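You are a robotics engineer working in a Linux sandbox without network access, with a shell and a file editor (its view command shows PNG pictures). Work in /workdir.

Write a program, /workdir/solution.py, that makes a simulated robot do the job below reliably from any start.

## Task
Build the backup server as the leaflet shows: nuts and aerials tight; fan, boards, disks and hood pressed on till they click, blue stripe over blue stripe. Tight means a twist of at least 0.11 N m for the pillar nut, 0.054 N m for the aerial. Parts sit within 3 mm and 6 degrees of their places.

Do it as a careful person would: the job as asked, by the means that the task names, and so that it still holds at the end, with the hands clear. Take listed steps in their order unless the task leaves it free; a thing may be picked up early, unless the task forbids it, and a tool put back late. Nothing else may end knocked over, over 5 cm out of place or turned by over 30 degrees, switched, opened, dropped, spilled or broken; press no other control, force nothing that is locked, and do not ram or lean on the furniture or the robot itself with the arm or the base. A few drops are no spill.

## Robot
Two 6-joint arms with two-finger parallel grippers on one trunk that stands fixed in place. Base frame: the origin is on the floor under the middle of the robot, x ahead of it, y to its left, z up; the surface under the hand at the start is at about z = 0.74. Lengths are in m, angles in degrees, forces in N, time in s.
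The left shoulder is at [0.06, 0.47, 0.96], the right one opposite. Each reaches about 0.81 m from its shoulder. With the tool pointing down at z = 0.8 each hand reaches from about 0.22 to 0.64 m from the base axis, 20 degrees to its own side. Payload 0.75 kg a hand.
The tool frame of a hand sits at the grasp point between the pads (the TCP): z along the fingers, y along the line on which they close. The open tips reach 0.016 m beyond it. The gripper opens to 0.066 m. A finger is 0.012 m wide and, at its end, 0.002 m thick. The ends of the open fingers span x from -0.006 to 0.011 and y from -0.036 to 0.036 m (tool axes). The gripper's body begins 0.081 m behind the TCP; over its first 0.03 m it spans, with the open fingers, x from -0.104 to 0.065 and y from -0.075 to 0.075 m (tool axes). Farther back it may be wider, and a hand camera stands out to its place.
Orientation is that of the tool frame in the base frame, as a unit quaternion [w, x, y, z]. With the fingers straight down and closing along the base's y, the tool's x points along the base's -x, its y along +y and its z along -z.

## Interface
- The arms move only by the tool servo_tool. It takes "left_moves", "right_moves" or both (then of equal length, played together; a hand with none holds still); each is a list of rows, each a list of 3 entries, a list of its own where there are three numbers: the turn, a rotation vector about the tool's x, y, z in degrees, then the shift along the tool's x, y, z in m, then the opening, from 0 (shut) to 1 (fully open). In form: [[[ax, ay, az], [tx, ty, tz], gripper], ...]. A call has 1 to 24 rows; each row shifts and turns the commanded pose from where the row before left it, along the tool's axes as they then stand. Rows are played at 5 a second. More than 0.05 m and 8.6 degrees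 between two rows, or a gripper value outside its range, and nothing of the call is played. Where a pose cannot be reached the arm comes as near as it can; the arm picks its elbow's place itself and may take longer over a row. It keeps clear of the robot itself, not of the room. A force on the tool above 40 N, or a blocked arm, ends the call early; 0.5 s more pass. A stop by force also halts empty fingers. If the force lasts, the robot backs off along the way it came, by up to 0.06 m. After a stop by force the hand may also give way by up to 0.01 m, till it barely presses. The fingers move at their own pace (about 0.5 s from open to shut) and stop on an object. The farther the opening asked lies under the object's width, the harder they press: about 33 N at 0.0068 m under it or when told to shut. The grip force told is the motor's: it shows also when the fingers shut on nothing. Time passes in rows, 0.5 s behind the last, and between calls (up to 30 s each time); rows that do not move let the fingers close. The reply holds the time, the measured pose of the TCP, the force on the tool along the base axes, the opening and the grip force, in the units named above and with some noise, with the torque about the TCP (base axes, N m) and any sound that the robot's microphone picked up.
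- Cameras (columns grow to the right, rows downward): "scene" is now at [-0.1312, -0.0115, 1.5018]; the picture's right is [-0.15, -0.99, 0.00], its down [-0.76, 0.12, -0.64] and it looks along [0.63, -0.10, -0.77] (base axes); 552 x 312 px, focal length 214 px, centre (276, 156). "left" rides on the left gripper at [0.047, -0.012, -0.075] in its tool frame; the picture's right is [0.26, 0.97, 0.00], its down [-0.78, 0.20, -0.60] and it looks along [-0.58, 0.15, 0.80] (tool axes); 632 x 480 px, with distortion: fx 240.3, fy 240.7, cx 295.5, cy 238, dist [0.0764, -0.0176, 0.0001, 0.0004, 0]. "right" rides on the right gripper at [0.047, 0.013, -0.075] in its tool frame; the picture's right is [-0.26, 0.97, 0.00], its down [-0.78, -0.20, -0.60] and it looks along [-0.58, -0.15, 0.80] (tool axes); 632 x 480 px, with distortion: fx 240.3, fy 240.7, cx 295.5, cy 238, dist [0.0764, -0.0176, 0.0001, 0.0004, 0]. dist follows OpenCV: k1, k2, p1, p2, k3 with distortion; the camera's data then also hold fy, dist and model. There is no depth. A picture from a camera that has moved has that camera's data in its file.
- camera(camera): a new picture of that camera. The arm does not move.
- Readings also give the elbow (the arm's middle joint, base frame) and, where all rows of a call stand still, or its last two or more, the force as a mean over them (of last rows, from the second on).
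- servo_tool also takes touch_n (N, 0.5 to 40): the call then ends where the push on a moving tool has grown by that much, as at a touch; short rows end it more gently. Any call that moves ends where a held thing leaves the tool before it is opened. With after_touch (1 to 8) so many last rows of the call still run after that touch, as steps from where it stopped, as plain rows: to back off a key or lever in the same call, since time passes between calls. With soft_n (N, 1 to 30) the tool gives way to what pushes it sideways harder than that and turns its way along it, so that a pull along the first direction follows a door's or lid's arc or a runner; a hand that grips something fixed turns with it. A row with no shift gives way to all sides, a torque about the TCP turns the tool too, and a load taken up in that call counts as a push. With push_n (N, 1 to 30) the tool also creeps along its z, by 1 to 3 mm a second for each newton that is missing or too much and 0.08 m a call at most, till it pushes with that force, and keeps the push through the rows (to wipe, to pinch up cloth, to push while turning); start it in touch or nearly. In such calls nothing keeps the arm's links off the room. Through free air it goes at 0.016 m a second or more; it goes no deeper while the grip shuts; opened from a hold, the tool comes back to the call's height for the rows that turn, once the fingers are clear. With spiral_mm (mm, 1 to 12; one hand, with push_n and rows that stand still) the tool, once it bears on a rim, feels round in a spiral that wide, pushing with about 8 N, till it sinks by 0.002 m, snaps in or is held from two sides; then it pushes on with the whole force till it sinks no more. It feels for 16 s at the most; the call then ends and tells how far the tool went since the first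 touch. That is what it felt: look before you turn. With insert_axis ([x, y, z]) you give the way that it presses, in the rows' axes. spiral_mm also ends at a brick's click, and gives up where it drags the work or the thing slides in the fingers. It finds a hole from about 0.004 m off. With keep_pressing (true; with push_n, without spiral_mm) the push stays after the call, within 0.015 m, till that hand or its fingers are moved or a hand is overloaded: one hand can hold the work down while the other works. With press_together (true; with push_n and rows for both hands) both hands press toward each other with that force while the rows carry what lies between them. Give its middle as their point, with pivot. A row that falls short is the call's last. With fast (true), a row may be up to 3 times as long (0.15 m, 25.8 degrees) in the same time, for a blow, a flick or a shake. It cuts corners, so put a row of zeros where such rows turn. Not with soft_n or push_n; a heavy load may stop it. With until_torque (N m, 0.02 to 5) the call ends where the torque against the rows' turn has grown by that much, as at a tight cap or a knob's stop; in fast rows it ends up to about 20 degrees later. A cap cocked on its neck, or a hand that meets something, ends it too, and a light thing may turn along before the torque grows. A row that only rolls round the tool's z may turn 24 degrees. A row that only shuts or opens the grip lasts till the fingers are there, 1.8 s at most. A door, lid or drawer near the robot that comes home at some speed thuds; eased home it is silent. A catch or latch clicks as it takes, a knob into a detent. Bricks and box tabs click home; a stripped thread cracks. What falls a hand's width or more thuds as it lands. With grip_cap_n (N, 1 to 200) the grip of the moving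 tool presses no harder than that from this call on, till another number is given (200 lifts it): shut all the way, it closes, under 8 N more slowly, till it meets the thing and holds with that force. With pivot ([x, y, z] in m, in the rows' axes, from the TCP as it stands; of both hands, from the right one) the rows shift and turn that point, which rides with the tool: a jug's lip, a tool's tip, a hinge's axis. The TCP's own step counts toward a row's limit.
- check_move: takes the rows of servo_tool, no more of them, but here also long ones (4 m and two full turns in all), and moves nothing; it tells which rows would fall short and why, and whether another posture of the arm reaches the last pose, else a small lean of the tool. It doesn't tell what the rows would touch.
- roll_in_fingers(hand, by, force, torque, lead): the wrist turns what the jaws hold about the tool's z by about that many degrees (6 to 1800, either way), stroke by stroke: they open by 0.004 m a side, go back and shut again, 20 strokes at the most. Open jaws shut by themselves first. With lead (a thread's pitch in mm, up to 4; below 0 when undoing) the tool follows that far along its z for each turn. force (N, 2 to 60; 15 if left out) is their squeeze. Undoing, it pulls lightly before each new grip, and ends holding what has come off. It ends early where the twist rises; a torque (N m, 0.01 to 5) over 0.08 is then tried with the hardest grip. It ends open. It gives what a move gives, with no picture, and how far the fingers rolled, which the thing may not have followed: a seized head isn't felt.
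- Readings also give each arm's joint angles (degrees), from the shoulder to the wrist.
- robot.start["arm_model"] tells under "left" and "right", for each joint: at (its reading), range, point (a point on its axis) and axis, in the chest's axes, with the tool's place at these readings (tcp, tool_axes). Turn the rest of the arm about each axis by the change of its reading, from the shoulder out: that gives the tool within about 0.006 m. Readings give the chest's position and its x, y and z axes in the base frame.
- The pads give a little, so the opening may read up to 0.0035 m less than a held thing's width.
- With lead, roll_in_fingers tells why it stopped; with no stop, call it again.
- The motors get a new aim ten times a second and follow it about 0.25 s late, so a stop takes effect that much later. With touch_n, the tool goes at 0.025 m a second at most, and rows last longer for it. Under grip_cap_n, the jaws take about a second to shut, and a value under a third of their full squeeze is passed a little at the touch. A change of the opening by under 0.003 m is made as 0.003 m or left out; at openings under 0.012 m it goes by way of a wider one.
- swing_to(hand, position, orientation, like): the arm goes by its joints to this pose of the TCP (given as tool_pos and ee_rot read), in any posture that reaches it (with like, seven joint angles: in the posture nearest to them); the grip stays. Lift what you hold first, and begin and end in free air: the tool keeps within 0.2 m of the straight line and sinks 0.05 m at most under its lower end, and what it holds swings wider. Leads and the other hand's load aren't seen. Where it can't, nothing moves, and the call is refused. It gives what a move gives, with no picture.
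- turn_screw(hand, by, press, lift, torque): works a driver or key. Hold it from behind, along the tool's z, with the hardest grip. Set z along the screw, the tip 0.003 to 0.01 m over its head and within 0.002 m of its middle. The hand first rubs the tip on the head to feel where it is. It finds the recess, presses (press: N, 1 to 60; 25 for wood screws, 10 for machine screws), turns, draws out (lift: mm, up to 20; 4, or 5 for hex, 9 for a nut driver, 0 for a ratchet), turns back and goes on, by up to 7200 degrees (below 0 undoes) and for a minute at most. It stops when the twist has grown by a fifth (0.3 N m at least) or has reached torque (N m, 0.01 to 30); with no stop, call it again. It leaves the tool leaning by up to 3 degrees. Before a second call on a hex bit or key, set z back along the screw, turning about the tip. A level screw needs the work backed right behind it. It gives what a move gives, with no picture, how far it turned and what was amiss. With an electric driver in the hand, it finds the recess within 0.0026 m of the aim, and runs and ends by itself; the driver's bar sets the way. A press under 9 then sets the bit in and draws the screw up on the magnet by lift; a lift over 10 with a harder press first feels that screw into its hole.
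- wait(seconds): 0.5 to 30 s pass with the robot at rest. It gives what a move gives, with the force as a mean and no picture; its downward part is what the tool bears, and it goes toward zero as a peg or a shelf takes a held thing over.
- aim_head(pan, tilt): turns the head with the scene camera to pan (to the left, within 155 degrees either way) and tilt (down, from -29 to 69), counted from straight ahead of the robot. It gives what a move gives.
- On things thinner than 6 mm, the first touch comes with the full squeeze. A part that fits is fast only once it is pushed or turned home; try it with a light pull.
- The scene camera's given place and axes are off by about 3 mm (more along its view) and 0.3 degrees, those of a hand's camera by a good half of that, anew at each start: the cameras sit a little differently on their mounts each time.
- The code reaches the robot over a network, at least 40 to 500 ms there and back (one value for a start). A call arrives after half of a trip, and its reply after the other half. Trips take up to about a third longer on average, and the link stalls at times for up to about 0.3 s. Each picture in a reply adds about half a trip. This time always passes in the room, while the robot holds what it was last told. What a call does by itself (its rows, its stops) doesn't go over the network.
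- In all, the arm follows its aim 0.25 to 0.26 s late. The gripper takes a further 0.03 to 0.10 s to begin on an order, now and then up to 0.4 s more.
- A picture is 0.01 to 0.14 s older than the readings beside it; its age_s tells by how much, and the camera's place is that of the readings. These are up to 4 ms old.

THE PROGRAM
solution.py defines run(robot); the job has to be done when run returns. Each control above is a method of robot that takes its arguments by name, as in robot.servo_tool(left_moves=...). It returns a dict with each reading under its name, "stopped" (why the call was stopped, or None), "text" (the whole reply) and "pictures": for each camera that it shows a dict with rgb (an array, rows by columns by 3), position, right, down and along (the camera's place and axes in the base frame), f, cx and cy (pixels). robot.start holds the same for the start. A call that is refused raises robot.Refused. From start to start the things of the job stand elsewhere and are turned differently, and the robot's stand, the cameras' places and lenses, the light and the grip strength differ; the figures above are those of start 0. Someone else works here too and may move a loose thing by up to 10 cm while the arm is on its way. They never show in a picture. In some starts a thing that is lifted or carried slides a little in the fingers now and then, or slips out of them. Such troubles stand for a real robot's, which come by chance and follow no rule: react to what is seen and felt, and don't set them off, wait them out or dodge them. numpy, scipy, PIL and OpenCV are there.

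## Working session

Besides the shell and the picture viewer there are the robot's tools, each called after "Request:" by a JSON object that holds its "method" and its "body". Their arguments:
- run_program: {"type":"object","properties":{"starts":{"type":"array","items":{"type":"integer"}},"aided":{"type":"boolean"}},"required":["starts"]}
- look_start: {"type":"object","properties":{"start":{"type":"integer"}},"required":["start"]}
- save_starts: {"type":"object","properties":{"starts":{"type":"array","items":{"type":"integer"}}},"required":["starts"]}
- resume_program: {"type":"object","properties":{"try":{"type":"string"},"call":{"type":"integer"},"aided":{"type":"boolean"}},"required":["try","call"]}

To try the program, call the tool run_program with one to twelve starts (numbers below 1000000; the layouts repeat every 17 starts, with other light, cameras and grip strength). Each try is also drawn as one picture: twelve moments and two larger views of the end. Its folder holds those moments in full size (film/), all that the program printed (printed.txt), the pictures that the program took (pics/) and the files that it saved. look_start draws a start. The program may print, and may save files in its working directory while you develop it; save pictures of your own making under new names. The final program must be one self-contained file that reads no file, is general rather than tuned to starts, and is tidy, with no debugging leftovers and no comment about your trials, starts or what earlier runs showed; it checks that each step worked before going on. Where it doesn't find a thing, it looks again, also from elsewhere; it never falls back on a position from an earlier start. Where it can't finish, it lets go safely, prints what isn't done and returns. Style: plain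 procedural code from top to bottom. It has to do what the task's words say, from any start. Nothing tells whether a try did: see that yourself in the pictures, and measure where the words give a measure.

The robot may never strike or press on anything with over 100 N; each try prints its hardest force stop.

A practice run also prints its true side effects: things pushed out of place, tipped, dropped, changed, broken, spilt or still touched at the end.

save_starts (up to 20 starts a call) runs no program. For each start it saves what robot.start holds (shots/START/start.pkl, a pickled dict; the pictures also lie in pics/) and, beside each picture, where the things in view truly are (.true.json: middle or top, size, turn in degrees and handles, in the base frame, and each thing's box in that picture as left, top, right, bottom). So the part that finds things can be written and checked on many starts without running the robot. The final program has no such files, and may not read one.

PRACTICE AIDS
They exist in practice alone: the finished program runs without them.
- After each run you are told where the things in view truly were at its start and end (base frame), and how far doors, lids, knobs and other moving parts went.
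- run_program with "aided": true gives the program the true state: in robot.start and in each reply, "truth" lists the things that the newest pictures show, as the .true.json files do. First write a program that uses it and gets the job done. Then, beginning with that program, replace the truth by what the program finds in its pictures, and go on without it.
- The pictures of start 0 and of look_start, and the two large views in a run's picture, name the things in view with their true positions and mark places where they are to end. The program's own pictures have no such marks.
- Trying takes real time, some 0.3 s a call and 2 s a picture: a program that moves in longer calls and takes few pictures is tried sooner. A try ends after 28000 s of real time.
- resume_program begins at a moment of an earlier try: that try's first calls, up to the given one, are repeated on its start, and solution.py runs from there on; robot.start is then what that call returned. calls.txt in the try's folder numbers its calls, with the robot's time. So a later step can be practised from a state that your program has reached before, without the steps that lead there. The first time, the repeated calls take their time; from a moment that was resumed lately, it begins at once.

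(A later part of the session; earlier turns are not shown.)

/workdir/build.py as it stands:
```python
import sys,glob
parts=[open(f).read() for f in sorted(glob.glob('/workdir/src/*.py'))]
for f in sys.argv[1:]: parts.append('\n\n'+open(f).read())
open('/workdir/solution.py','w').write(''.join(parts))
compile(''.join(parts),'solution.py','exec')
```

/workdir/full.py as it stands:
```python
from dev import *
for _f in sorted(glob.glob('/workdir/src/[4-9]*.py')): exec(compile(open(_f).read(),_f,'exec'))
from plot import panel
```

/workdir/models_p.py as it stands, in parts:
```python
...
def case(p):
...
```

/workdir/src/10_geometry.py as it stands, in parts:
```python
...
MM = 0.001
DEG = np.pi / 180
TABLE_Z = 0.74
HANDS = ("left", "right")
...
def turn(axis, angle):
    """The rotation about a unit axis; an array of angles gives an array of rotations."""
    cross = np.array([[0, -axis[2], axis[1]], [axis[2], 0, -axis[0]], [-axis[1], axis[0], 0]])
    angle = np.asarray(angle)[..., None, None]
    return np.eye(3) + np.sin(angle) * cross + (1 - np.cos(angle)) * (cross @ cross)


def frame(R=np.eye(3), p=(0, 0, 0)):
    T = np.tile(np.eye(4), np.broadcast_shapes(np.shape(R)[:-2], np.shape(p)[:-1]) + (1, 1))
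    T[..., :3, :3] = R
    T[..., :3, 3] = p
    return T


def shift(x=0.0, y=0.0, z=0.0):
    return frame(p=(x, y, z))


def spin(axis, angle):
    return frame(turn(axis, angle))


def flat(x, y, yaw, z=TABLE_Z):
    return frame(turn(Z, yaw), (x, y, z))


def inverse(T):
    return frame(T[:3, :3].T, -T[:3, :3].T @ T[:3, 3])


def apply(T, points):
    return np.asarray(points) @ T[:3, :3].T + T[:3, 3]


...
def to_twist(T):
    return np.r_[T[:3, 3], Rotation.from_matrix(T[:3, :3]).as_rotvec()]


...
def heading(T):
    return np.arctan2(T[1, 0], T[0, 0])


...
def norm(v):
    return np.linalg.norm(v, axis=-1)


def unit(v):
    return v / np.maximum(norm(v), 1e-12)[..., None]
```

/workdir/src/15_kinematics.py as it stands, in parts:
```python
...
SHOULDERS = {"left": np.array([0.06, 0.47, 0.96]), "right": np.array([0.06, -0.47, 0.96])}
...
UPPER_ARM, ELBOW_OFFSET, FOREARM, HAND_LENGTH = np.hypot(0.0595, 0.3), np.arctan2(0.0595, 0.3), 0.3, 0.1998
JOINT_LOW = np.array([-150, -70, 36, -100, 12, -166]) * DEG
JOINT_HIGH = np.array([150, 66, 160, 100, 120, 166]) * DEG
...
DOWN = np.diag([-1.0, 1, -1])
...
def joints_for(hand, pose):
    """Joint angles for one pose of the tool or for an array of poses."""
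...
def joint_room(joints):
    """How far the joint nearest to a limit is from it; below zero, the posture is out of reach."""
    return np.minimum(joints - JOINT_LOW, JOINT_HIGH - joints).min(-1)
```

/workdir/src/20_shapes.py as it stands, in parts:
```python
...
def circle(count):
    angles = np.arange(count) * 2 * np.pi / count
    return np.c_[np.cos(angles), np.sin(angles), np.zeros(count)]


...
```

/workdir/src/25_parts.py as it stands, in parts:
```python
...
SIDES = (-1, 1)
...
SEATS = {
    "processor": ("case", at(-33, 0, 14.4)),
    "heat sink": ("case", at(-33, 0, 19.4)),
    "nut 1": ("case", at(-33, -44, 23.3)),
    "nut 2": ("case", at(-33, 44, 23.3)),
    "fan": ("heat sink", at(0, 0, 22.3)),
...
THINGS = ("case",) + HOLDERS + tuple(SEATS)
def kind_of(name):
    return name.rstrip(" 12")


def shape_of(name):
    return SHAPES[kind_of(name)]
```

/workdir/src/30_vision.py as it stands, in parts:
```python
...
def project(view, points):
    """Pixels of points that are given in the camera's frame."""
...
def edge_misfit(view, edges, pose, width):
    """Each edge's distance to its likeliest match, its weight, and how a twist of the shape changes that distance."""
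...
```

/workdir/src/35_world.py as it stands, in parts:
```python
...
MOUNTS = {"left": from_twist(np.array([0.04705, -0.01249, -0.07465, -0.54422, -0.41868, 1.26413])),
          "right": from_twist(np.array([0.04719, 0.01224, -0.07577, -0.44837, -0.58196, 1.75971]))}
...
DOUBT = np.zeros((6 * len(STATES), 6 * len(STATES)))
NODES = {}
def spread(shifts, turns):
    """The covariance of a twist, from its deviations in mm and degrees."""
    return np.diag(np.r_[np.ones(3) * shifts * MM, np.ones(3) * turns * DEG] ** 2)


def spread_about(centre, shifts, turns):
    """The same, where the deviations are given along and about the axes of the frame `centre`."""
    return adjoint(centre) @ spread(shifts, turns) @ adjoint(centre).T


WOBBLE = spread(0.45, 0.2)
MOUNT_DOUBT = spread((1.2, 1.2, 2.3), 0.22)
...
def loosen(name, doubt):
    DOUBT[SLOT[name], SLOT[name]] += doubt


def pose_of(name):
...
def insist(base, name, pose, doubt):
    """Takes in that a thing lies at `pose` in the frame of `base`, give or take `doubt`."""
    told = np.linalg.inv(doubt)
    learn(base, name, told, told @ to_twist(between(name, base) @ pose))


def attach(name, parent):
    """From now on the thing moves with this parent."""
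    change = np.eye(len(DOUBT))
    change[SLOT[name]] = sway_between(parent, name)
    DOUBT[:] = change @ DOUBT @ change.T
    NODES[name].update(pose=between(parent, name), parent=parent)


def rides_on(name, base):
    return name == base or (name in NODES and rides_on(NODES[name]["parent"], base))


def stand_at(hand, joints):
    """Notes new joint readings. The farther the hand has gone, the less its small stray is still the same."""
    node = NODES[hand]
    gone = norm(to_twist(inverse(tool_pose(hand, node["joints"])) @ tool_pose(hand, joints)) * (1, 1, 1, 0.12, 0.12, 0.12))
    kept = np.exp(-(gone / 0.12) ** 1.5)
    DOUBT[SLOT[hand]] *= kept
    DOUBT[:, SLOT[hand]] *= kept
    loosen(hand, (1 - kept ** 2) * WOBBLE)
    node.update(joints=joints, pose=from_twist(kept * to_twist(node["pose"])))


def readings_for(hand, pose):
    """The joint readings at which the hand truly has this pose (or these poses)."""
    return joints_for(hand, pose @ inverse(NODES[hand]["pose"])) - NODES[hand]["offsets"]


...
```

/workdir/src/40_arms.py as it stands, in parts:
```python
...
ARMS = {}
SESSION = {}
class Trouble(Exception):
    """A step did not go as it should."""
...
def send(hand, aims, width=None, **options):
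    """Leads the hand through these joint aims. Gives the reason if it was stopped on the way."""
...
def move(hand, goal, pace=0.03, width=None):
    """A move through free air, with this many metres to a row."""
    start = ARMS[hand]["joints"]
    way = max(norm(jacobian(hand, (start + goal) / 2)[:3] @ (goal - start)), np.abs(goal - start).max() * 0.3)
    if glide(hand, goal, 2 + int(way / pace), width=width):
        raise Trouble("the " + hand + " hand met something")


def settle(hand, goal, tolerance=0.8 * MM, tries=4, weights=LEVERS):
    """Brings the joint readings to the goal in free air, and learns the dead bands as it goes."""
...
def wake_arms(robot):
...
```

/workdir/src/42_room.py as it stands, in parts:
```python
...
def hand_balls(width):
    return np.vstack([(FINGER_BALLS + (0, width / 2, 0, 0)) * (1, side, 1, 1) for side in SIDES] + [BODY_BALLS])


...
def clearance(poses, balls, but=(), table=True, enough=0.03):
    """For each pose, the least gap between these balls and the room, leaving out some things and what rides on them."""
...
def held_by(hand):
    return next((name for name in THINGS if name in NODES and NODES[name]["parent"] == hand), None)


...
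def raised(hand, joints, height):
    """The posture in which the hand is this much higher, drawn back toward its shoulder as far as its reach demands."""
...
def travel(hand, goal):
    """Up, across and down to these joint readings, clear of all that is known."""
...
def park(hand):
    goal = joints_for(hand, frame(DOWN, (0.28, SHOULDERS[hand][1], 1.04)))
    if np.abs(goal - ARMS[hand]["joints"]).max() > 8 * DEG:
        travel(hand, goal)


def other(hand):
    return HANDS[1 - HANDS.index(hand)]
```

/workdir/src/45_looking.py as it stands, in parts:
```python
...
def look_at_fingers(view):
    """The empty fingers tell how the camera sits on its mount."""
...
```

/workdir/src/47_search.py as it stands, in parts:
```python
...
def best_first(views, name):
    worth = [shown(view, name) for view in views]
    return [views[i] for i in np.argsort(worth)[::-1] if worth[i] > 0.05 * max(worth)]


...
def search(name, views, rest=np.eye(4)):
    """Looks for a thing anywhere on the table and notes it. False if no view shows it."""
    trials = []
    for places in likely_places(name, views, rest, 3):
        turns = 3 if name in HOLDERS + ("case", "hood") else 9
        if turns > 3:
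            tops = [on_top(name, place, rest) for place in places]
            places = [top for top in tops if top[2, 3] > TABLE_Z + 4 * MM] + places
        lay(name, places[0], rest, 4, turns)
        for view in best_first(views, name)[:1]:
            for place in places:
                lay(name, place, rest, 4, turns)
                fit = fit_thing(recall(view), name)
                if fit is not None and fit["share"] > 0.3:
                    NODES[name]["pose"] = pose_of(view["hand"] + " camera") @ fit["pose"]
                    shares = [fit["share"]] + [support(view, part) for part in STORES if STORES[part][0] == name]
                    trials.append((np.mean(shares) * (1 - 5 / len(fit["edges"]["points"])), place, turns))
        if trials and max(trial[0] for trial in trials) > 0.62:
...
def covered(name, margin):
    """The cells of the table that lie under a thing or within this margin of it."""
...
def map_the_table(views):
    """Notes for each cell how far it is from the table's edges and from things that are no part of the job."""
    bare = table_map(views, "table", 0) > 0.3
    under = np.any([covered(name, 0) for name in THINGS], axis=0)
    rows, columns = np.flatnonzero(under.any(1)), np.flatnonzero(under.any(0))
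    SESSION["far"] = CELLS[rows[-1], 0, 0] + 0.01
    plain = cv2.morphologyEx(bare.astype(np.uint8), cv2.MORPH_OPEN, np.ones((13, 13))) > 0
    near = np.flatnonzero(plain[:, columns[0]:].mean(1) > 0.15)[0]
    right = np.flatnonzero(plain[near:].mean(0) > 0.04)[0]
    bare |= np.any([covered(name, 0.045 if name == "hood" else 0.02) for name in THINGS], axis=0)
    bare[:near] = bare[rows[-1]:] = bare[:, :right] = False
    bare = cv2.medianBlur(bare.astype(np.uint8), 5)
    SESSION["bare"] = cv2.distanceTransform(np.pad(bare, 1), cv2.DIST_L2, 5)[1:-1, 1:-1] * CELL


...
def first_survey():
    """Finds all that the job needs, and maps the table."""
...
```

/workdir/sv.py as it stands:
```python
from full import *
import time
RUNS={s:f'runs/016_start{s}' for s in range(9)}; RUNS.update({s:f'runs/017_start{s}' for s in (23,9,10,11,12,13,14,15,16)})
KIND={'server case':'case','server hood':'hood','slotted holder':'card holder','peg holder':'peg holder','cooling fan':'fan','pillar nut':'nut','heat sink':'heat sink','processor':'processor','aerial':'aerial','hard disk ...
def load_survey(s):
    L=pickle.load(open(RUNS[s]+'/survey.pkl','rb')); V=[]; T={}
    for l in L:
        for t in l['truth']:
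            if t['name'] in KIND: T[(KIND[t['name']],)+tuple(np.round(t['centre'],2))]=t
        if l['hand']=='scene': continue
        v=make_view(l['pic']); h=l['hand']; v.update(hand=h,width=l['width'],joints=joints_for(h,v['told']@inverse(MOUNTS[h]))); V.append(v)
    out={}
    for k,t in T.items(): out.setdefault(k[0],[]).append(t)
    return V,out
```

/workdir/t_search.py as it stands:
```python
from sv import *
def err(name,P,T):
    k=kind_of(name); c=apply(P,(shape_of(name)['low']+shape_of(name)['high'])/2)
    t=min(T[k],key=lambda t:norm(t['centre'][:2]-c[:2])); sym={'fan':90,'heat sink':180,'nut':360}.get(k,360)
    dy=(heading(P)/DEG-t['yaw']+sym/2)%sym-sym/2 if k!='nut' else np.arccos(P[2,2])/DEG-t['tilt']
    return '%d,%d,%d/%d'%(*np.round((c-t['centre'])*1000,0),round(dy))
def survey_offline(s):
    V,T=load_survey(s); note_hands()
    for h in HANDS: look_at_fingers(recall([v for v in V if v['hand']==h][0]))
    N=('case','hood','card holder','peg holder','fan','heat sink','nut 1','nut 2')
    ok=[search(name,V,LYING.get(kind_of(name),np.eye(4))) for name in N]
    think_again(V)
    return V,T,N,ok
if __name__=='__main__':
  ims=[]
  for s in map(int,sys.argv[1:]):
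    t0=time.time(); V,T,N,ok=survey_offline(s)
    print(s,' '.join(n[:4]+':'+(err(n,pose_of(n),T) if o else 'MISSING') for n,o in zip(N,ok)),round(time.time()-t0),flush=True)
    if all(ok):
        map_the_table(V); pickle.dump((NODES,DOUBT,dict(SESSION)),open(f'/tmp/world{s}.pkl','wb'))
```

View /workdir/v/a.png

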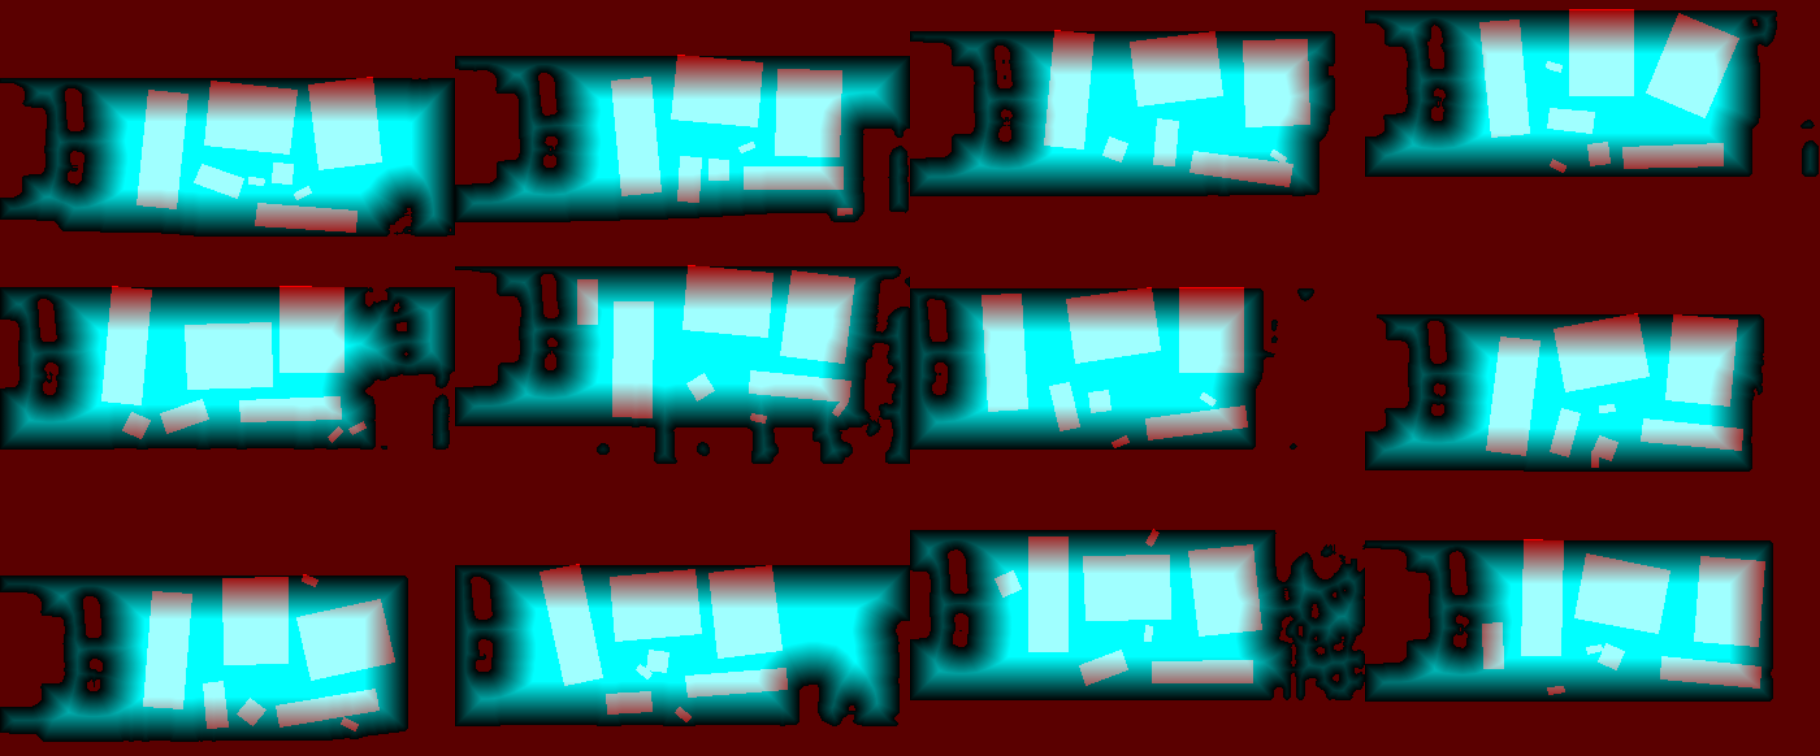

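```bash
cd /workdir && python3 - <<'EOF'
p='/workdir/src/47_search.py'; s=open(p).read()
a=s.index('    plain = cv2.morphologyEx'); b=s.index('    bare = cv2.medianBlur')
s=s[:a]+'''    bare |= np.any([covered(name, 0.045 if name == "hood" else 0.02) for name in THINGS], axis=0)
    near = np.flatnonzero(bare[:, columns[0]:columns[-1]].mean(1) > 0.75)[0]
    bare[:near] = bare[rows[-1]:] = bare[:, :columns[0]] = False
'''+s[b:]
s=s.replace("for view in best_first(views, name)[:1]:","for view in best_first(views, name)[:1 if turns == 3 else 2]:")
open(p,'w').write(s)
EOF
cat > src/50_grips.py <<'EOF'


# ---------------------------------------------------------------- ways to hold the parts

RODS = ("nut", "aerial")
LEANS = (0, -8, 8, -16, 16, -24, 24, -32, 32, -40, 40)


def pinch(point, axis, width, depth, leans=LEANS, cost=0.0, play=5):
    """Grips at a point of a part (mm), closing along an axis and leaning about it, the tips `depth` beyond the point."""
    grips = []
    for lean in leans:
        for side in SIDES:
            along = turn(axis, lean * DEG) @ -Z
            pads = frame(np.array([np.cross(side * axis, along), side * axis, along]).T, np.array(point) * MM)
            reach = depth - 4 * abs(np.sin(lean * DEG)) * (abs(lean) <= 40)
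            grips.append(dict(pads=pads, pose=pads @ frame(p=reach * MM * Z - TIP), width=width * MM, lean=lean,
                              opening=min(width + 2 * play, 66) * MM, cost=cost + min(abs(lean) / 50, 0.8) ** 2))
    return grips


def rod_leans(*leans):
    return tuple(sorted({side * lean for lean in leans for side in SIDES}))


GRIPS = {
    "processor": [g for axis in (X, Y) for g in pinch((0, 0, 2.5), axis, 38, 2.2, LEANS[:7])],
    "heat sink": pinch((0, 0, 14), X, 46.2, 8) + pinch((0, 0, 18), X, 46.2, 4, cost=0.3, play=3),
    "fan": [g for axis in (X, Y) for g in pinch((0, 0, 7), axis, 46, 4.5)],
    "nut": pinch((0, 0, 29), Y, 14.8, 5, (0,)) + pinch((0, 0, 28), Y, 14.8, 4, rod_leans(42, 50, 66, 82, 98, 114, 130))
    + pinch((0, 0, 28), Y, 14.8, 6, rod_leans(20, 35), cost=0.2),
    "wireless card": pinch((0, 0, 25), Y, 4, 9, play=4),
    "memory": pinch((0, 0, 24), X, 4, 9, play=3.5),
    "disk": pinch((0, 0, 60), X, 10, 10, play=4),
    "hood": pinch((0, 0, 96), Y, 14, 8),
    "aerial": pinch((0, 0, 68), Y, 9.6, 8, (0,)) + pinch((0, 0, 50), Y, 10.5, 4, rod_leans(42, 50, 66, 90, 114)),
    "case": pinch((13.1, 0, 14), X, 9.56, 3),
}
WEIGHTS = {"hood": 2.0}


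def rise_for(name):
    """How far above its grip the open hand is clear of a part."""
    return 0.03


def above(pose, height):
    return shift(z=height) @ pose
EOF
cat > src/60_handling.py <<'EOF'


# ---------------------------------------------------------------- taking and leaving

class Astray(Trouble):
    """A thing is not where it was thought to be."""


def look(hand, *names):
    """Takes a picture and learns from it where these things are. Gives those that are not at their places."""
    view = take_view(hand)
    if held_by(hand) is None:
        look_at_fingers(view)
    return [name for name in names if notice(view, name) is False]


def reach_for(hand, pose):
    joints = readings_for(hand, pose)
    if joint_room(joints) < -4 * DEG:
        raise Trouble("a place is beyond the " + hand + " hand's reach")
    return joints


def set_width(hand, width):
    send(hand, [ARMS[hand]["aim"]] * 2, width)


def pick(hand, name, grip):
    park(other(hand))
    set_width(hand, grip["opening"])
    travel(hand, raised(hand, reach_for(hand, pose_of(name) @ grip["pose"]), 0.045))
    for height in (0.018, 0):
        loosen(name, spread(0.3, 0.2))
        if look(hand, name):
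            raise Astray(name)
        goal = reach_for(hand, above(pose_of(name) @ grip["pose"], height))
        move(hand, goal, 8 * MM)
        settle(hand, goal)
    set_width(hand, 0)
    if abs(ARMS[hand]["width"] - grip["width"] + 1 * MM) > 3.5 * MM:
        set_width(hand, grip["opening"])
        raise Trouble("the " + name + " did not come between the pads")
    attach(name, hand)
    loosen(name, spread_about(grip["pads"], (0.7, 1.5, 0.7), 2.0))
    insist(hand, name, inverse(grip["pose"]), spread_about(grip["pads"], (30, 0.15, 30), (0.5, 60, 0.5)))
    ARMS[hand].update(grip=grip, load=WEIGHTS.get(name, 0.0))
EOF
cat > exp/dev.py <<'EOF'
# ---- development harness (not part of the final program)
import pickle, time, os
_LOG=[None]; _N=[0]; _TRUTH={}
KIND={'server case':'case','server hood':'hood','slotted holder':'card holder','peg holder':'peg holder','cooling fan':'fan','pillar nut':'nut','heat sink':'heat sink','processor':'processor','aerial':'aerial','hard disk':'disk','memory module':'memory','wireless card':'wireless card'}
np.set_printoptions(precision=2,suppress=True,linewidth=200)
def log(*a):
    if _LOG[0] is None: _LOG[0]=open('log.txt','a')
    print('[%d]'%_N[0],*a,file=_LOG[0],flush=True)
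def say(*a): log(*a); print(*a)
def tw(T): t=to_twist(T); return np.round(np.r_[t[:3]/MM,t[3:]/DEG],1)
class Spy:
    def __init__(s,r): s.r=r; s.start=r.start; s.Refused=r.Refused
    def __getattr__(s,k):
        def f(**kw):
            _N[0]+=1; rep=getattr(s.r,k)(**kw)
            if rep.get('truth') is not None and rep.get('pictures'): _TRUTH['now']=rep['truth']
            lines=[l for l in rep.get('text','').replace('. ','.\n').split('\n') if any(w in l.lower() for w in ('click','thud','crack','sound','heard','left the','slid','slip'))]
            if rep.get('stopped') or lines: log('   <%s>'%k,rep.get('stopped'),lines)
            return rep
        return f
def save(tag):
    pickle.dump((NODES,DOUBT,ARMS,{k:v for k,v in SESSION.items() if k!='robot'},_N[0]),open('ck_%s.pkl'%tag.replace(' ','_'),'wb')); log('CHECKPOINT',tag,'call',_N[0])
def load(robot,path):
    n,d,a,s,c=pickle.load(open(path,'rb')); NODES.update(n); DOUBT[:]=d; ARMS.update(a); SESSION.update(s,robot=Spy(robot)); _N[0]=c
def truth(name):
    ts=[t for t in _TRUTH.get('now',[]) if KIND.get(t['name'])==kind_of(name)]
    if not ts or name not in NODES: return None
    c=apply(pose_of(name),(shape_of(name)['low']+shape_of(name)['high'])/2); t=min(ts,key=lambda t:norm(t['centre']-c))
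    return 'true %s yaw %s tilt %s est-true %s'%(t['centre'],t['yaw'],t['tilt'],np.round((c-t['centre'])/MM,0))
_notice=notice; _take_view=take_view; _fit_thing=fit_thing; _LAST={}
def fit_thing(view,name,*a,**k):
    _LAST['fit']=f=_fit_thing(view,name,*a,**k); return f
def notice(view,name,*a,**k):
    r=_notice(view,name,*a,**k); f=_LAST['fit']
    if view.get('call')==_N[0] and not SESSION.get('quiet'):
        log('   see',name,r,f and 'share %.2f n %d surprise %.1f %s'%(f['share'],len(f['edges']['points']),f['surprise'],np.round(np.r_[f['twist'][:3]/MM,f['twist'][3:]/DEG],1)))
        if f:
            im=view.setdefault('drawn',cv2.resize(view['rgb'][...,::-1],None,fx=2,fy=2,interpolation=cv2.INTER_CUBIC)); e=f['edges']
            for p,w in zip(project(view,apply(f['pose'],e['points'])),edge_misfit(view,e,f['pose'],1.0)[1]):
                cv2.circle(im,tuple(int(v) for v in np.round((p+0.5)*16-4)),8,(0,255,0) if w>0.3 else (255,0,255),-1,cv2.LINE_AA,3)
            cv2.imwrite('see_%04d.jpg'%_N[0],im)
    return r
def take_view(hand):
    v=_take_view(hand); v['call']=_N[0]; return v
def state(h): a=ARMS[h]; return 'F %s T %s w %.1f sq %.0f'%(a['force'],a['torque'],a['width']/MM,a['squeeze'])
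EOF
cat > exp/e_case.py <<'EOF'
def best_grip(name,hands=HANDS,pose=None,f=lambda g:True):
    P=pose_of(name) if pose is None else pose; O=[]
    for h in hands:
        for g in GRIPS[kind_of(name)]:
            T=P@g['pose']; r=joint_room(readings_for(h,T))
            if f(g) and r>2*DEG and clearance(T[None],hand_balls(g['opening']),[name])[0]>0: O.append((g['cost']-min(r,0.3),h,g))
    return min(O,key=lambda o:o[0])[1:]
def run(robot):
    wake_arms(Spy(robot)); first_survey(); save('survey')
    h,g=best_grip('case'); say(h,g['lean'])
    pick(h,'case',g); say('gripped',state(h)); save('grip')
    P=pose_of(h)
    for dz in (0.005,0.012,0.025):
        q=readings_for(h,above(P,dz)); move(h,q,4*MM); settle(h,q); loosen('case',spread(2,3)); look(h,'case'); say(dz,state(h),tw(inverse(P)@pose_of(h)),truth('case'),tw(NODES['case']['pose']@g['pose']))
    move(h,readings_for(h,P),4*MM); say(state(h)); set_width(h,g['opening']); say(state(h))
    move(h,readings_for(h,above(P,0.025)),4*MM); say(state(h))
EOF
python3 build.py exp/dev.py exp/e_case.py
```

```text
(no output)
```

Request:
{"method": "run_program", "body": {"starts": [8], "aided": true}}

```text
start 8: the program ran to its end; ended at 122 s after 56 calls; force stops 0; side effects: none; picture: runs/018_start8/film.png
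truly, at the start (base frame, m): server case middle [0.551, 0.131, 0.757], turned -82.0 degrees; processor middle [0.315, 0.025, 0.764], turned -83.0 degrees; heat sink middle [0.363, 0.244, 0.753], turned -78.0 degrees; pillar nut middle [0.379, -0.088, 0.747], turned -18.0 degrees; cooling fan middle [0.374, 0.163, 0.746], turned -83.0 degrees; memory module middle [0.438, 0.399, 0.769], turned -87.0 degrees; memory module middle [0.44, 0.355, 0.769], turned -87.0 degrees; wireless card middle [0.376, 0.373, 0.77], turned -87.0 degrees; hard disk middle [0.555, 0.405, 0.789], turned -87.0 degrees; hard disk middle [0.557, 0.361, 0.789], turned -87.0 degrees; server hood middle [0.54, -0.095, 0.792], turned 0.0 degrees; aerial middle [0.332, -0.11, 0.796], turned -83.0 degrees; aerial middle [0.338, -0.155, 0.796], turned -83.0 degrees; peg holder middle [0.326, -0.061, 0.751], turned -83.0 degrees; webcam middle [0.425, 0.525, 0.749], turned -6.0 degrees; slotted holder middle [0.489, 0.379, 0.754], turned -87.0 degrees
truly, at the end (base frame, m): server case middle [0.546, 0.134, 0.757], turned -82.0 degrees; processor middle [0.315, 0.025, 0.764], turned -83.0 degrees; heat sink middle [0.363, 0.244, 0.753], turned -78.0 degrees; cooling fan middle [0.374, 0.163, 0.746], turned -83.0 degrees; memory module middle [0.438, 0.399, 0.769], turned -87.0 degrees; memory module middle [0.44, 0.355, 0.769], turned -87.0 degrees; wireless card middle [0.376, 0.373, 0.77], turned -87.0 degrees; hard disk middle [0.557, 0.361, 0.789], turned -87.0 degrees; server hood middle [0.54, -0.095, 0.792], turned 0.0 degrees; aerial middle [0.332, -0.11, 0.796], turned -83.0 degrees; aerial middle [0.338, -0.155, 0.796], turned -83.0 degrees; leaflet middle [0.779, 0.115, 0.873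], turned -88.0 degrees; slotted holder middle [0.489, 0.379, 0.754], turned -87.0 degrees; peg holder middle [0.326, -0.061, 0.751], turned -83.0 degrees; webcam middle [0.425, 0.525, 0.749], turned -6.0 degrees
left 16
gripped F [ 0.8  0.1 -0.3] T [-0.06 -0.22 -0.09] w 9.3 sq 33
0.005 F [ 4.8 -5.1 -2.5] T [ 0.14  0.21 -0.03] w 9.3 sq 33 [-1.6 -0.3 -1.1  0.2 -0.4  0. ] true [0.549, 0.131, 0.757] yaw -82.0 tilt 0 est-true [ 1. -3.  1.] [ 0.3  0.   0.4 -0.6  0.2 -0.2]
0.012 F [  1.   -2.2 -11.2] T [-0.12 -0.03  0.01] w 9.3 sq 33 [-1.6 -1.4 -4.5  0.5 -0.8  0. ] true [0.548, 0.132, 0.76] yaw -82.0 tilt 0 est-true [ 1. -3.  1.] [ 0.3 -0.1  0.4 -0.9  0.3 -0.3]
0.025 F [ 11.6 -10.6 -14.6] T [-0.08  0.04  0.01] w 9.3 sq 33 [-0.8 -3.2 -9.4  1.1 -1.   0.3] true [0.547, 0.134, 0.766] yaw -82.0 tilt 1 est-true [ 1. -3. -0.] [ 0.3 -0.1  0.4 -0.9  0.3 -0.3]
F [-8.   5.7  9. ] T [ 0.04  0.33 -0.03] w 9.3 sq 33
F [ 1.4 -2.   1.8] T [ 0.06  0.08 -0.04] w 19.5 sq 0
F [ 1.   0.2 -3.2] T [-0.08  0.01  0.02] w 19.5 sq 0
```

```bash
cd /workdir && cat runs/018_start8/log.txt | cut -c1-170; ls runs/018_start8
```

```text
[19] CHECKPOINT survey call 19
[19] left 16
[24]    see case True share 0.76 n 724 surprise 4.8 [ 0.8 -0.5  3.4  0.  -0.3 -0.1]
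[30]    see case True share 0.74 n 714 surprise 0.6 [-0.1  0.2 -0.  -0.1 -0.   0. ]
[35] gripped F [ 0.8  0.1 -0.3] T [-0.06 -0.22 -0.09] w 9.3 sq 33
[35] CHECKPOINT grip call 35
[41]    see case True share 0.75 n 612 surprise 0.3 [ 0.3 -0.   0.2  0.4 -0.6  0.1]
[41] 0.005 F [ 4.8 -5.1 -2.5] T [ 0.14  0.21 -0.03] w 9.3 sq 33 [-1.6 -0.3 -1.1  0.2 -0.4  0. ] true [0.549, 0.131, 0.757] yaw -82.0 tilt 0 est-true [ 1. -3.  1.] [ 0.3  
[47]    see case True share 0.75 n 602 surprise 0.1 [ 0.1  0.  -0.1  0.1 -0.3 -0. ]
[47] 0.012 F [  1.   -2.2 -11.2] T [-0.12 -0.03  0.01] w 9.3 sq 33 [-1.6 -1.4 -4.5  0.5 -0.8  0. ] true [0.548, 0.132, 0.76] yaw -82.0 tilt 0 est-true [ 1. -3.  1.] [ 0.3
[53]    see case True share 0.75 n 600 surprise 0.0 [-0. -0.  0. -0. -0.  0.]
[53] 0.025 F [ 11.6 -10.6 -14.6] T [-0.08  0.04  0.01] w 9.3 sq 33 [-0.8 -3.2 -9.4  1.1 -1.   0.3] true [0.547, 0.134, 0.766] yaw -82.0 tilt 1 est-true [ 1. -3. -0.] [ 0.
[54] F [-8.   5.7  9. ] T [ 0.04  0.33 -0.03] w 9.3 sq 33
[55] F [ 1.4 -2.   1.8] T [ 0.06  0.08 -0.04] w 19.5 sq 0
[56] F [ 1.   0.2 -3.2] T [-0.08  0.01  0.02] w 19.5 sq 0
calls.txt
ck_grip.pkl
ck_survey.pkl
film
film.png
log.txt
pics
printed.txt
see_0024.jpg
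see_0030.jpg
see_0041.jpg
see_0047.jpg
see_0053.jpg
solution.py
```

View /workdir/runs/018_start8/film.png

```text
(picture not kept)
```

```bash
cd /workdir && python3 - <<'EOF'
import pickle
d=pickle.load(open('shots/0/start.pkl','rb'))
for h in ('left','right'):
    m=d['arm_model'][h]; print(h,[ (j['range']) for j in (m['joints'] if isinstance(m,dict) and 'joints' in m else m) ] if True else m)
EOF
cat > src/50_grips.py <<'EOF'


# ---------------------------------------------------------------- ways to hold the parts

RODS = ("nut", "aerial")
LEANS = (0, -8, 8, -16, 16, -24, 24, -32, 32, -40, 40)


def pinch(point, axis, width, depth, leans=LEANS, cost=0.0, play=5, fits=32):
    """Grips at a point of a part (mm) that close along an axis and lean about it, the tips `depth` beyond the point.

    With a lean of up to `fits` degrees, a grip also serves to fit the part.
    """
    grips = []
    for lean in leans:
        for side in SIDES:
            along = turn(axis, lean * DEG) @ -Z
            pads = frame(np.array([np.cross(side * axis, along), side * axis, along]).T, np.array(point) * MM)
            reach = depth - 4 * abs(np.sin(lean * DEG)) * (fits > 0)
            grips.append(dict(pads=pads, pose=pads @ frame(p=reach * MM * Z - TIP), width=width * MM, lean=lean,
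                              opening=min(width + 2 * play, 66) * MM, cost=cost, fits=abs(lean) <= fits))
    return grips


GRIPS = {
    "processor": [grip for axis in (X, Y) for grip in pinch((0, 0, 2.5), axis, 38, 2.2, LEANS[:7])],
    "heat sink": pinch((0, 0, 14), X, 46.2, 8) + pinch((0, 0, 18), X, 46.2, 4, cost=0.3, play=3),
    "fan": [grip for axis in (X, Y) for grip in pinch((0, 0, 7), axis, 46, 4.5)],
    "nut": (pinch((0, 0, 29), Y, 14.8, 5, (0,), fits=0)
            + pinch((0, 0, 28), Y, 14.8, 4, (-38, -44, -52, -67, -82, -97, -112, -127), fits=0)),
    "wireless card": pinch((0, 0, 25), Y, 4, 9, play=4),
    "memory": pinch((0, 0, 24), X, 4, 9, play=3.5),
    "disk": pinch((0, 0, 60), X, 10, 10, play=4),
    "hood": pinch((0, 0, 96), Y, 14, 8),
    "aerial": pinch((0, 0, 68), Y, 9.6, 8, (0,), fits=0) + pinch((0, 0, 55), Y, 10.3, 2.5, (-20, -35, -48, -68, -92, -115), fits=0),
    "case": (pinch((13.1, 0, 14), X, 9.56, 3) + pinch((45.1, 0, 21), X, 15.8, 6, cost=0.4, play=4)
             + pinch((-79.1, 0, 14), X, 9.56, 3, cost=0.8, play=3.5) + pinch((77.1, 0, 21), X, 15.8, 6, cost=0.8, play=3.5)
             + [grip for y in (-68.6, 68.6) for grip in pinch((0, y, 15), Y, 2, 4, cost=0.8, play=4)]),
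}
WEIGHTS = {"hood": 2.0}


def spins(count):
    return spin(Z, np.arange(count) * 2 * np.pi / count)


def stances(name, pose):
    """The poses in which a part that has this pose looks the same and may be gripped."""
    if kind_of(name) not in RODS:
        return pose[None]
    if abs(pose[2, 2]) > 0.9:
        return pose @ spins(24)
    return (pose @ spin(Z, np.arctan2(-pose[2, 1], -pose[2, 0])))[None]


def seat_of(name):
    base, seat = SEATS[name]
    return pose_of(base) @ seat


def seat_turns(name):
    """The turns about its own axis with which a part fits its seat."""
    return spins({"heat sink": 2, "fan": 4, "nut": 24, "aerial": 24}.get(kind_of(name), 1))


def ease(hand, tools):
    """What it costs a hand to work at these poses: more when it leans or is near a limit, and endless beyond."""
    room = joint_room(readings_for(hand, tools))
    return np.where(room > 0, 0.9 * (1 - tools[..., 2, 2] ** 2) + 0.4 * np.maximum(1 - room / (12 * DEG), 0) ** 2, np.inf)


def grip_costs(name, poses, wanted=True):
    """The cost of each grip of each hand on a part at each of these poses; endless where it is not to be had."""
    grips = GRIPS[kind_of(name)]
    tools = poses[:, None] @ np.array([grip["pose"] for grip in grips])
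    costs = np.stack([ease(hand, tools) for hand in HANDS], 1) + [grip["cost"] for grip in grips] + np.where(wanted, 0, np.inf)
    for i, grip in enumerate(grips):
        balls = hand_balls(grip["opening"])
        live = np.flatnonzero(np.isfinite(costs[:, :, i]).any(1))
        lowest = (tools[live, i, 2, :3] @ balls[:, :3].T - balls[:, 3]).min(1, initial=1) + tools[live, i, 2, 3]
        costs[live[lowest < TABLE_Z - 1.5 * MM], :, i] = np.inf
        live = live[lowest >= TABLE_Z - 1.5 * MM]
        gaps = clearance(tools[live, i], balls, [name], table=False, enough=4 * MM)
        costs[live, :, i] += np.where(gaps > -1 * MM, 0.5 * (1 - gaps / (4 * MM)) ** 2, np.inf)[:, None]
    return costs


def fitting_costs(name):
    return grip_costs(name, seat_of(name) @ seat_turns(name), [grip["fits"] for grip in GRIPS[kind_of(name)]])


def above(pose, height):
    return shift(z=height) @ pose


# ---------------------------------------------------------------- planning a part's way to its seat

def room_map(but):
    """For each cell of the table, how far it is from the edges and from all things but these."""
    taken = np.any([covered(name, 0) for name in THINGS if name in NODES and not any(rides_on(name, b) for b in but)], axis=0)
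    return np.minimum(SESSION["bare"], cv2.distanceTransform((~taken).astype(np.uint8), cv2.DIST_L2, 5) * CELL - CELL / 2)


def footprint_room(name, poses, room):
    """The least value of a map of the table under a thing, at each of these poses."""
    shape = shape_of(name)
    steps = [np.linspace(low, high, 2 + int((high - low) / 0.022)) for low, high in zip(shape["low"], shape["high"])]
    steps[2] = steps[2][:1] if poses[..., 2, 2].min() > 0.99 else steps[2]
    least = np.full(poses.shape[:-2], np.inf)
    for point in np.stack(np.meshgrid(*steps), -1).reshape(-1, 3):
        cell = np.clip(np.round((poses[..., :2, :3] @ point + poses[..., :2, 3] - CELLS[0, 0]) / CELL), 0, np.array(room.shape) - 1)
        least = np.minimum(least, room[cell[..., 0].astype(int), cell[..., 1].astype(int)])
    return least


def resting_places(name, room):
    """Free places for a part, as poses by spot and by turn, and what each costs."""
    rests = [np.eye(4)] + ([LYING["nut"]] if kind_of(name) == "nut" else [])
    spots = CELLS[::4, ::4][room[::4, ::4] > 0.012]
    spots = spots[np.argsort(-np.minimum(footprint_room(name, frame(p=np.c_[spots, 0 * spots[:, 0]])[:, None] @ spins(8), room).max(1), 0.05)
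                             + 0.1 * np.abs(spots[:, 1]))]
    chosen = []
    for spot in spots:
        if all(norm(spot - taken) > 0.02 + 0.1 * abs(spot[1]) for taken in chosen) and len(chosen) < 70:
            chosen.append(spot)
    poses = np.array([shift(*spot, TABLE_Z) @ spins(24) @ rest for spot in chosen for rest in rests])
    gaps = footprint_room(name, poses, room)
    return poses, np.where(gaps > 0.008, 1 + 0.5 * np.maximum(1 - gaps / 0.03, 0) ** 2, np.inf)


def next_hop(name, fitting, room=None):
    """The first hop of the best way to the seat: the part's stance, the hand, the grip and where to leave it.

    That last is None where this grip serves to fit the part. With `room` given, the part is left within it in any case.
    """
    grips, starts, fitting = GRIPS[kind_of(name)], stances(name, pose_of(name)), fitting.min(0)
    now = grip_costs(name, starts)
    if held_by_any(name):
        now = np.array([[[0 if held_by(hand) == name and ARMS[hand]["grip"] is grip else np.inf for grip in grips] for hand in HANDS]])
    direct = togo = fitting + (0 if room is None else np.inf)
    if (now + togo).min() > 1.3:
        poses, tolls = resting_places(name, room_map([name]) if room is None else room)
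        spins_freely = (kind_of(name) in RODS) & (poses[:, :, 2, 2] > 0.9)
        wanted = np.isfinite(tolls).reshape(-1, 1, 1)
        costs = grip_costs(name, poses.reshape(-1, 4, 4), wanted).reshape(*tolls.shape, *fitting.shape)
        togo = fitting
        for _ in range(4):
            onward = np.minimum((costs + togo).min((2, 3)), np.inf if room is None else 9)
            onward = np.where(spins_freely, onward.min(1, keepdims=True), onward)
            via = (costs + (onward + tolls)[..., None, None]).reshape(-1, *fitting.shape)
            togo = np.minimum(fitting, via.min(0))
        togo = np.minimum(direct, via.min(0))
    if not np.isfinite((now + togo).min()):
        raise Trouble("no grip leads the " + name + " to its seat")
    stance, hand, grip = np.unravel_index((now + togo).argmin(), now.shape)
    target = None if togo[hand, grip] == direct[hand, grip] else poses.reshape(-1, 4, 4)[via[:, hand, grip].argmin()]
    return starts[stance], HANDS[hand], grips[grip], target


def held_by_any(name):
    return NODES[name]["parent"] in HANDS
EOF
cat > src/55_case.py <<'EOF'


# ---------------------------------------------------------------- planning where the case is worked on

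LOOSE = ("heat sink", "fan", "nut 1", "nut 2")


def in_case(name):
    """A part's seat in the case's frame."""
    return np.eye(4) if name == "case" else in_case(SEATS[name][0]) @ SEATS[name][1]


def work_costs(poses, names):
    """For each pose of the case, how hard it is to fit these parts there, going by the arms' reach."""
    total = np.zeros(len(poses))
    for name in names:
        grips, best = GRIPS[kind_of(name)], np.full(len(poses), 4.0 if kind_of(name) == "aerial" else 30.0)
        now = grip_costs(name, stances(name, pose_of(name))).min(0)
        now = np.minimum(now, np.minimum(1 + now.min(1, keepdims=True), 2.5))
        for i in range(0, len(grips), 2):
            for seat in in_case(name) @ seat_turns(name)[:1 if kind_of(name) in RODS else None] if grips[i]["fits"] else ():
                wrists = poses[:, :3, :3] @ apply(seat @ grips[i]["pose"], -HAND_LENGTH * Z) + poses[:, :3, 3]
                for h, hand in enumerate(HANDS):
                    spare = 0.586 - norm(wrists - SHOULDERS[hand])
                    cost = now[h, i:i + 2].min() + 2 * np.sin(grips[i]["lean"] * DEG) ** 2 + 0.5 * np.maximum(1 - spare / 0.025, 0) ** 2
                    best = np.minimum(best, np.where(spare > 0, cost, np.inf))
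        total += best
    return total


def plan_case_path(names):
    """The poses through which to slide the case to the best place for fitting these parts."""
    start = pose_of("case")
    steps = [start[i, 3] + np.arange(-count, count + 1) * 0.008 for i, count in ((0, 36), (1, 28))]
    steps[0] = steps[0][:45]
    grid = np.stack(np.meshgrid(*steps, heading(start) + np.arange(72) * 5 * DEG, indexing="ij"), -1)
    poses = frame(turn(Z, grid[..., 2]), np.concatenate([grid[..., :2], np.full_like(grid[..., 2:], TABLE_Z)], -1))
    first, loose = (36, 28, 0), [name for name in THINGS if name in NODES and movable(name)]
    gaps = footprint_room("case", poses, np.minimum(room_map(["case"] + loose), SESSION["bare"] + 0.01))
    tolls = np.where(gaps >= min(0.006, gaps[first]), 0.03 + 0.2 * np.maximum(1 - gaps / 0.016, 0) ** 2, np.inf)
    tolls[[0, -1]] = tolls[:, [0, -1]] = np.inf
    in_way = np.zeros(tolls.shape)
    for name in loose:
        in_way += footprint_room("case", poses, np.where(covered(name, 0.016), 0.0, 1.0)) == 0
    tolls += 0.02 * in_way
    spent, before = np.full(tolls.shape, np.inf), None
    spent[first] = 0
    moves = [(axis, way) for axis in range(3) for way in SIDES]
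    while not np.array_equal(spent, before):
        before = spent
        for axis, way in moves:
            spent = np.minimum(spent, np.roll(spent, way, axis) + tolls)
    open_nodes = np.argwhere(np.isfinite(spent))
    index = tuple(open_nodes.T)
    scores = spent[index] + 0.7 * in_way[index] + 10 * tolls[index] + work_costs(poses[index], names)
    path = [open_nodes[scores.argmin()]]
    while spent[tuple(path[0])] > 0:
        around = [(path[0] + way * np.eye(3, dtype=int)[axis]) % spent.shape for axis, way in moves]
        path.insert(0, min(around, key=lambda node: spent[tuple(node)]))
    path = grid[tuple(np.array(path).T)]
    path[:, 2] = np.unwrap(path[:, 2])
    for _ in range(6):
        path[1:-1] = (path[:-2] + 2 * path[1:-1] + path[2:]) / 4
    return np.array([flat(*node) for node in path])


def movable(name):
    """True of a part that lies loose on the table."""
    return name in SEATS and name != "hood" and NODES[name]["parent"] is None


def room_beside(path, name):
    """The room on the table for a part, outside the way of the case."""
    here, swept = NODES["case"]["pose"], []
    for pose in path:
        NODES["case"]["pose"] = pose
        swept.append(covered("case", 0.008))
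    NODES["case"]["pose"] = here
    return cv2.distanceTransform((~np.any(swept, axis=0)).astype(np.uint8), cv2.DIST_L2, 5) * CELL
EOF
sed -i 's/^WOBBLE = spread(0.45, 0.2)/WOBBLE = spread(0.9, 0.3)/; s/kept = np.exp(-(gone \/ 0.12) \*\* 1.5)/kept = np.exp(-(gone \/ 0.2) ** 1.5)/' src/35_world.py
(python3 t_search.py 23 0 1 2 3 4 5 7 8 > /tmp/a.txt &  python3 t_search.py 9 10 11 12 13 14 15 16 > /tmp/b.txt; wait; cat /tmp/a.txt /tmp/b.txt | grep -c MISS)
cat > t_plan.py <<'EOF'
from full import *
import time
ORDER=list(SEATS)
def loadw(s):
    n,d,S=pickle.load(open(f'/tmp/world{s}.pkl','rb')); NODES.clear(); NODES.update(n); DOUBT[:]=d; SESSION.update(S)
def picture(extra=(),label=''):
    sc=1.6; im=np.dstack([np.where(SESSION['bare']>0,255,200)]*3).astype(np.uint8)[::-1,::-1]; im=cv2.resize(im,None,fx=sc,fy=sc)
    px=lambda p:(int((CELLS[0,-1,1]-p[1])/CELL*sc),int((CELLS[-1,0,0]-p[0])/CELL*sc))
    for sy,c in((0.47,(255,0,0)),(-0.47,(0,0,255))): cv2.circle(im,px((0.06,sy)),int(0.585/CELL*sc),c,1,cv2.LINE_AA)
    def box(n,T,col):
        sh=shape_of(n); c=apply(T,sh['low']+(sh['high']-sh['low'])*np.array(list(np.ndindex(2,2,2))))
        cv2.polylines(im,[cv2.convexHull(np.array([px(p) for p in c]))],True,col,1,cv2.LINE_AA)
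        if n in('case','hood'): cv2.line(im,px(apply(T,[-.03,-.0735,0])),px(apply(T,[.03,-.0735,0])),(255,0,0),3)
    for n in THINGS:
        if n in NODES: box(n,pose_of(n),(0,0,0))
    for n,T,col in extra: box(n,T,col)
    cv2.putText(im,label,(5,20),0,0.6,(0,0,0),2); return im
def simulate(s,verbose=True):
    loadw(s); t0=time.time(); ex=[]; out=[]; base=pickle.dumps(NODES); hops=0
    def slide(names):
        nonlocal hops
        path=plan_case_path(names); out.append('CASE->%.2f,%.2f,%d'%(*path[-1][:2,3],heading(path[-1])/DEG))
        for n in [n for n in THINGS if n in NODES and movable(n)]:
            beside=room_beside(path,n)
            if footprint_room(n,pose_of(n),beside)<0.004:
                here=NODES['case']['pose']; NODES['case']['pose']=path[-1]; 
                if SEATS[n][0]!='case':
                    sk=NODES['heat sink']; NODES['heat sink']=dict(parent='case',pose=SEATS['heat sink'][1])
                f=fitting_costs(n); NODES['case']['pose']=here
                if SEATS[n][0]!='case': NODES['heat sink']=sk
                st,h,g,T=next_hop(n,f,np.minimum(beside,room_map([n]))); NODES[n].update(pose=T,parent=None); ex.append((n,T,(0,150,255))); out.append('clear %s:%s%d'%(n,h[0],g['lean'])); hops+=1
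        NODES['case']['pose']=path[-1]; ex.append(('case',path[-1],(0,160,0)))
    try:
        slide(ORDER)
        for i,n in enumerate(ORDER):
            if not np.isfinite(fitting_costs(n).min()): slide(ORDER[i:])
            txt=n[:4]+':'
            for k in range(6):
                st,h,g,T=next_hop(n,fitting_costs(n)); txt+='%s%d,'%(h[0],g['lean']); hops+=1
                if T is None: NODES[n].update(parent=SEATS[n][0],pose=SEATS[n][1]); break
                NODES[n].update(pose=T,parent=None); ex.append((n,T,(255,0,255)))
            out.append(txt)
    except Trouble as e: out.append('!!!! '+str(e))
    print(s,' '.join(out),'hops',hops,'t',round(time.time()-t0),flush=True)
    NODES.update(pickle.loads(base)); return picture(ex,str(s))
if __name__=='__main__':
    for s in map(int,sys.argv[1:]): cv2.imwrite(f'/tmp/plan{s}.png',simulate(s))
EOF
python3 t_plan.py 8 0
```

```text
0
8 CASE->0.44,0.11,38 clear fan:l0 proc:l0, heat:l0, !!!! no grip leads the nut 1 to its seat hops 3 t 15
0 CASE->0.35,0.02,169 clear heat sink:l0 clear nut 1:l-52 clear fan:l0 proc:r-8, heat:l0, nut :l0, !!!! no grip leads the nut 2 to its seat hops 6 t 20Traceback (most recent call last):
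  File "<stdin>", line 4, in <module>
TypeError: string indices must be integers, not 'str'
```

```bash
cd /workdir && python3 - <<'EOF'
import pickle
d=pickle.load(open('shots/0/start.pkl','rb'))
m=d['arm_model']['left']; print(m.keys() if isinstance(m,dict) else m)
for h in ('left','right'): print([v['range'] for k,v in d['arm_model'][h]['joints'].items()] if isinstance(d['arm_model'][h]['joints'],dict) else d['arm_model'][h]['joints'])
EOF
cat > exp/e_body.py <<'EOF'
def run(robot):
    wake_arms(Spy(robot)); L=[]
    park('right'); park('left')
    R=frame(turn(X,55*DEG)@DOWN,(0.38,-0.03,0.99))
    for tilt,cam in ((10,(0.36,0.20,1.04)),(85,(0.36,0.17,1.0))):
        R=frame(turn(X,tilt*DEG)@DOWN,(0.36,-0.08,0.97 if tilt<50 else 1.0))
        target=apply(R,(0,0,-0.085)); al=unit(target-np.array(cam)); al=turn(X,-0.35)@al*1; r=unit(np.cross(al,Z))*-1; C=frame(np.array([r,np.cross(al,r),al]).T,cam)
        q=joints_for('left',C@inverse(MOUNTS['left'])); say(np.round(q/DEG)); move('left',np.clip(q,JOINT_LOW,JOINT_HIGH))
        q=np.clip(joints_for('right',R),JOINT_LOW,JOINT_HIGH); say(np.round(q/DEG))
        for a in ((-135,-90,-45,0,45,90,135,165) if tilt<50 else (90,0)):
            q[5]=a*DEG; move('right',q); v=take_view('left'); L.append((v,ARMS['right']['joints'].copy()))
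    pickle.dump(L,open('body.pkl','wb'))
EOF
python3 build.py exp/dev.py exp/e_body.py
```

```text
dict_keys(['at', 'range', 'point', 'axis', 'slides', 'tcp', 'tool_axes'])Traceback (most recent call last):
  File "<stdin>", line 4, in <module>
KeyError: 'joints'
```

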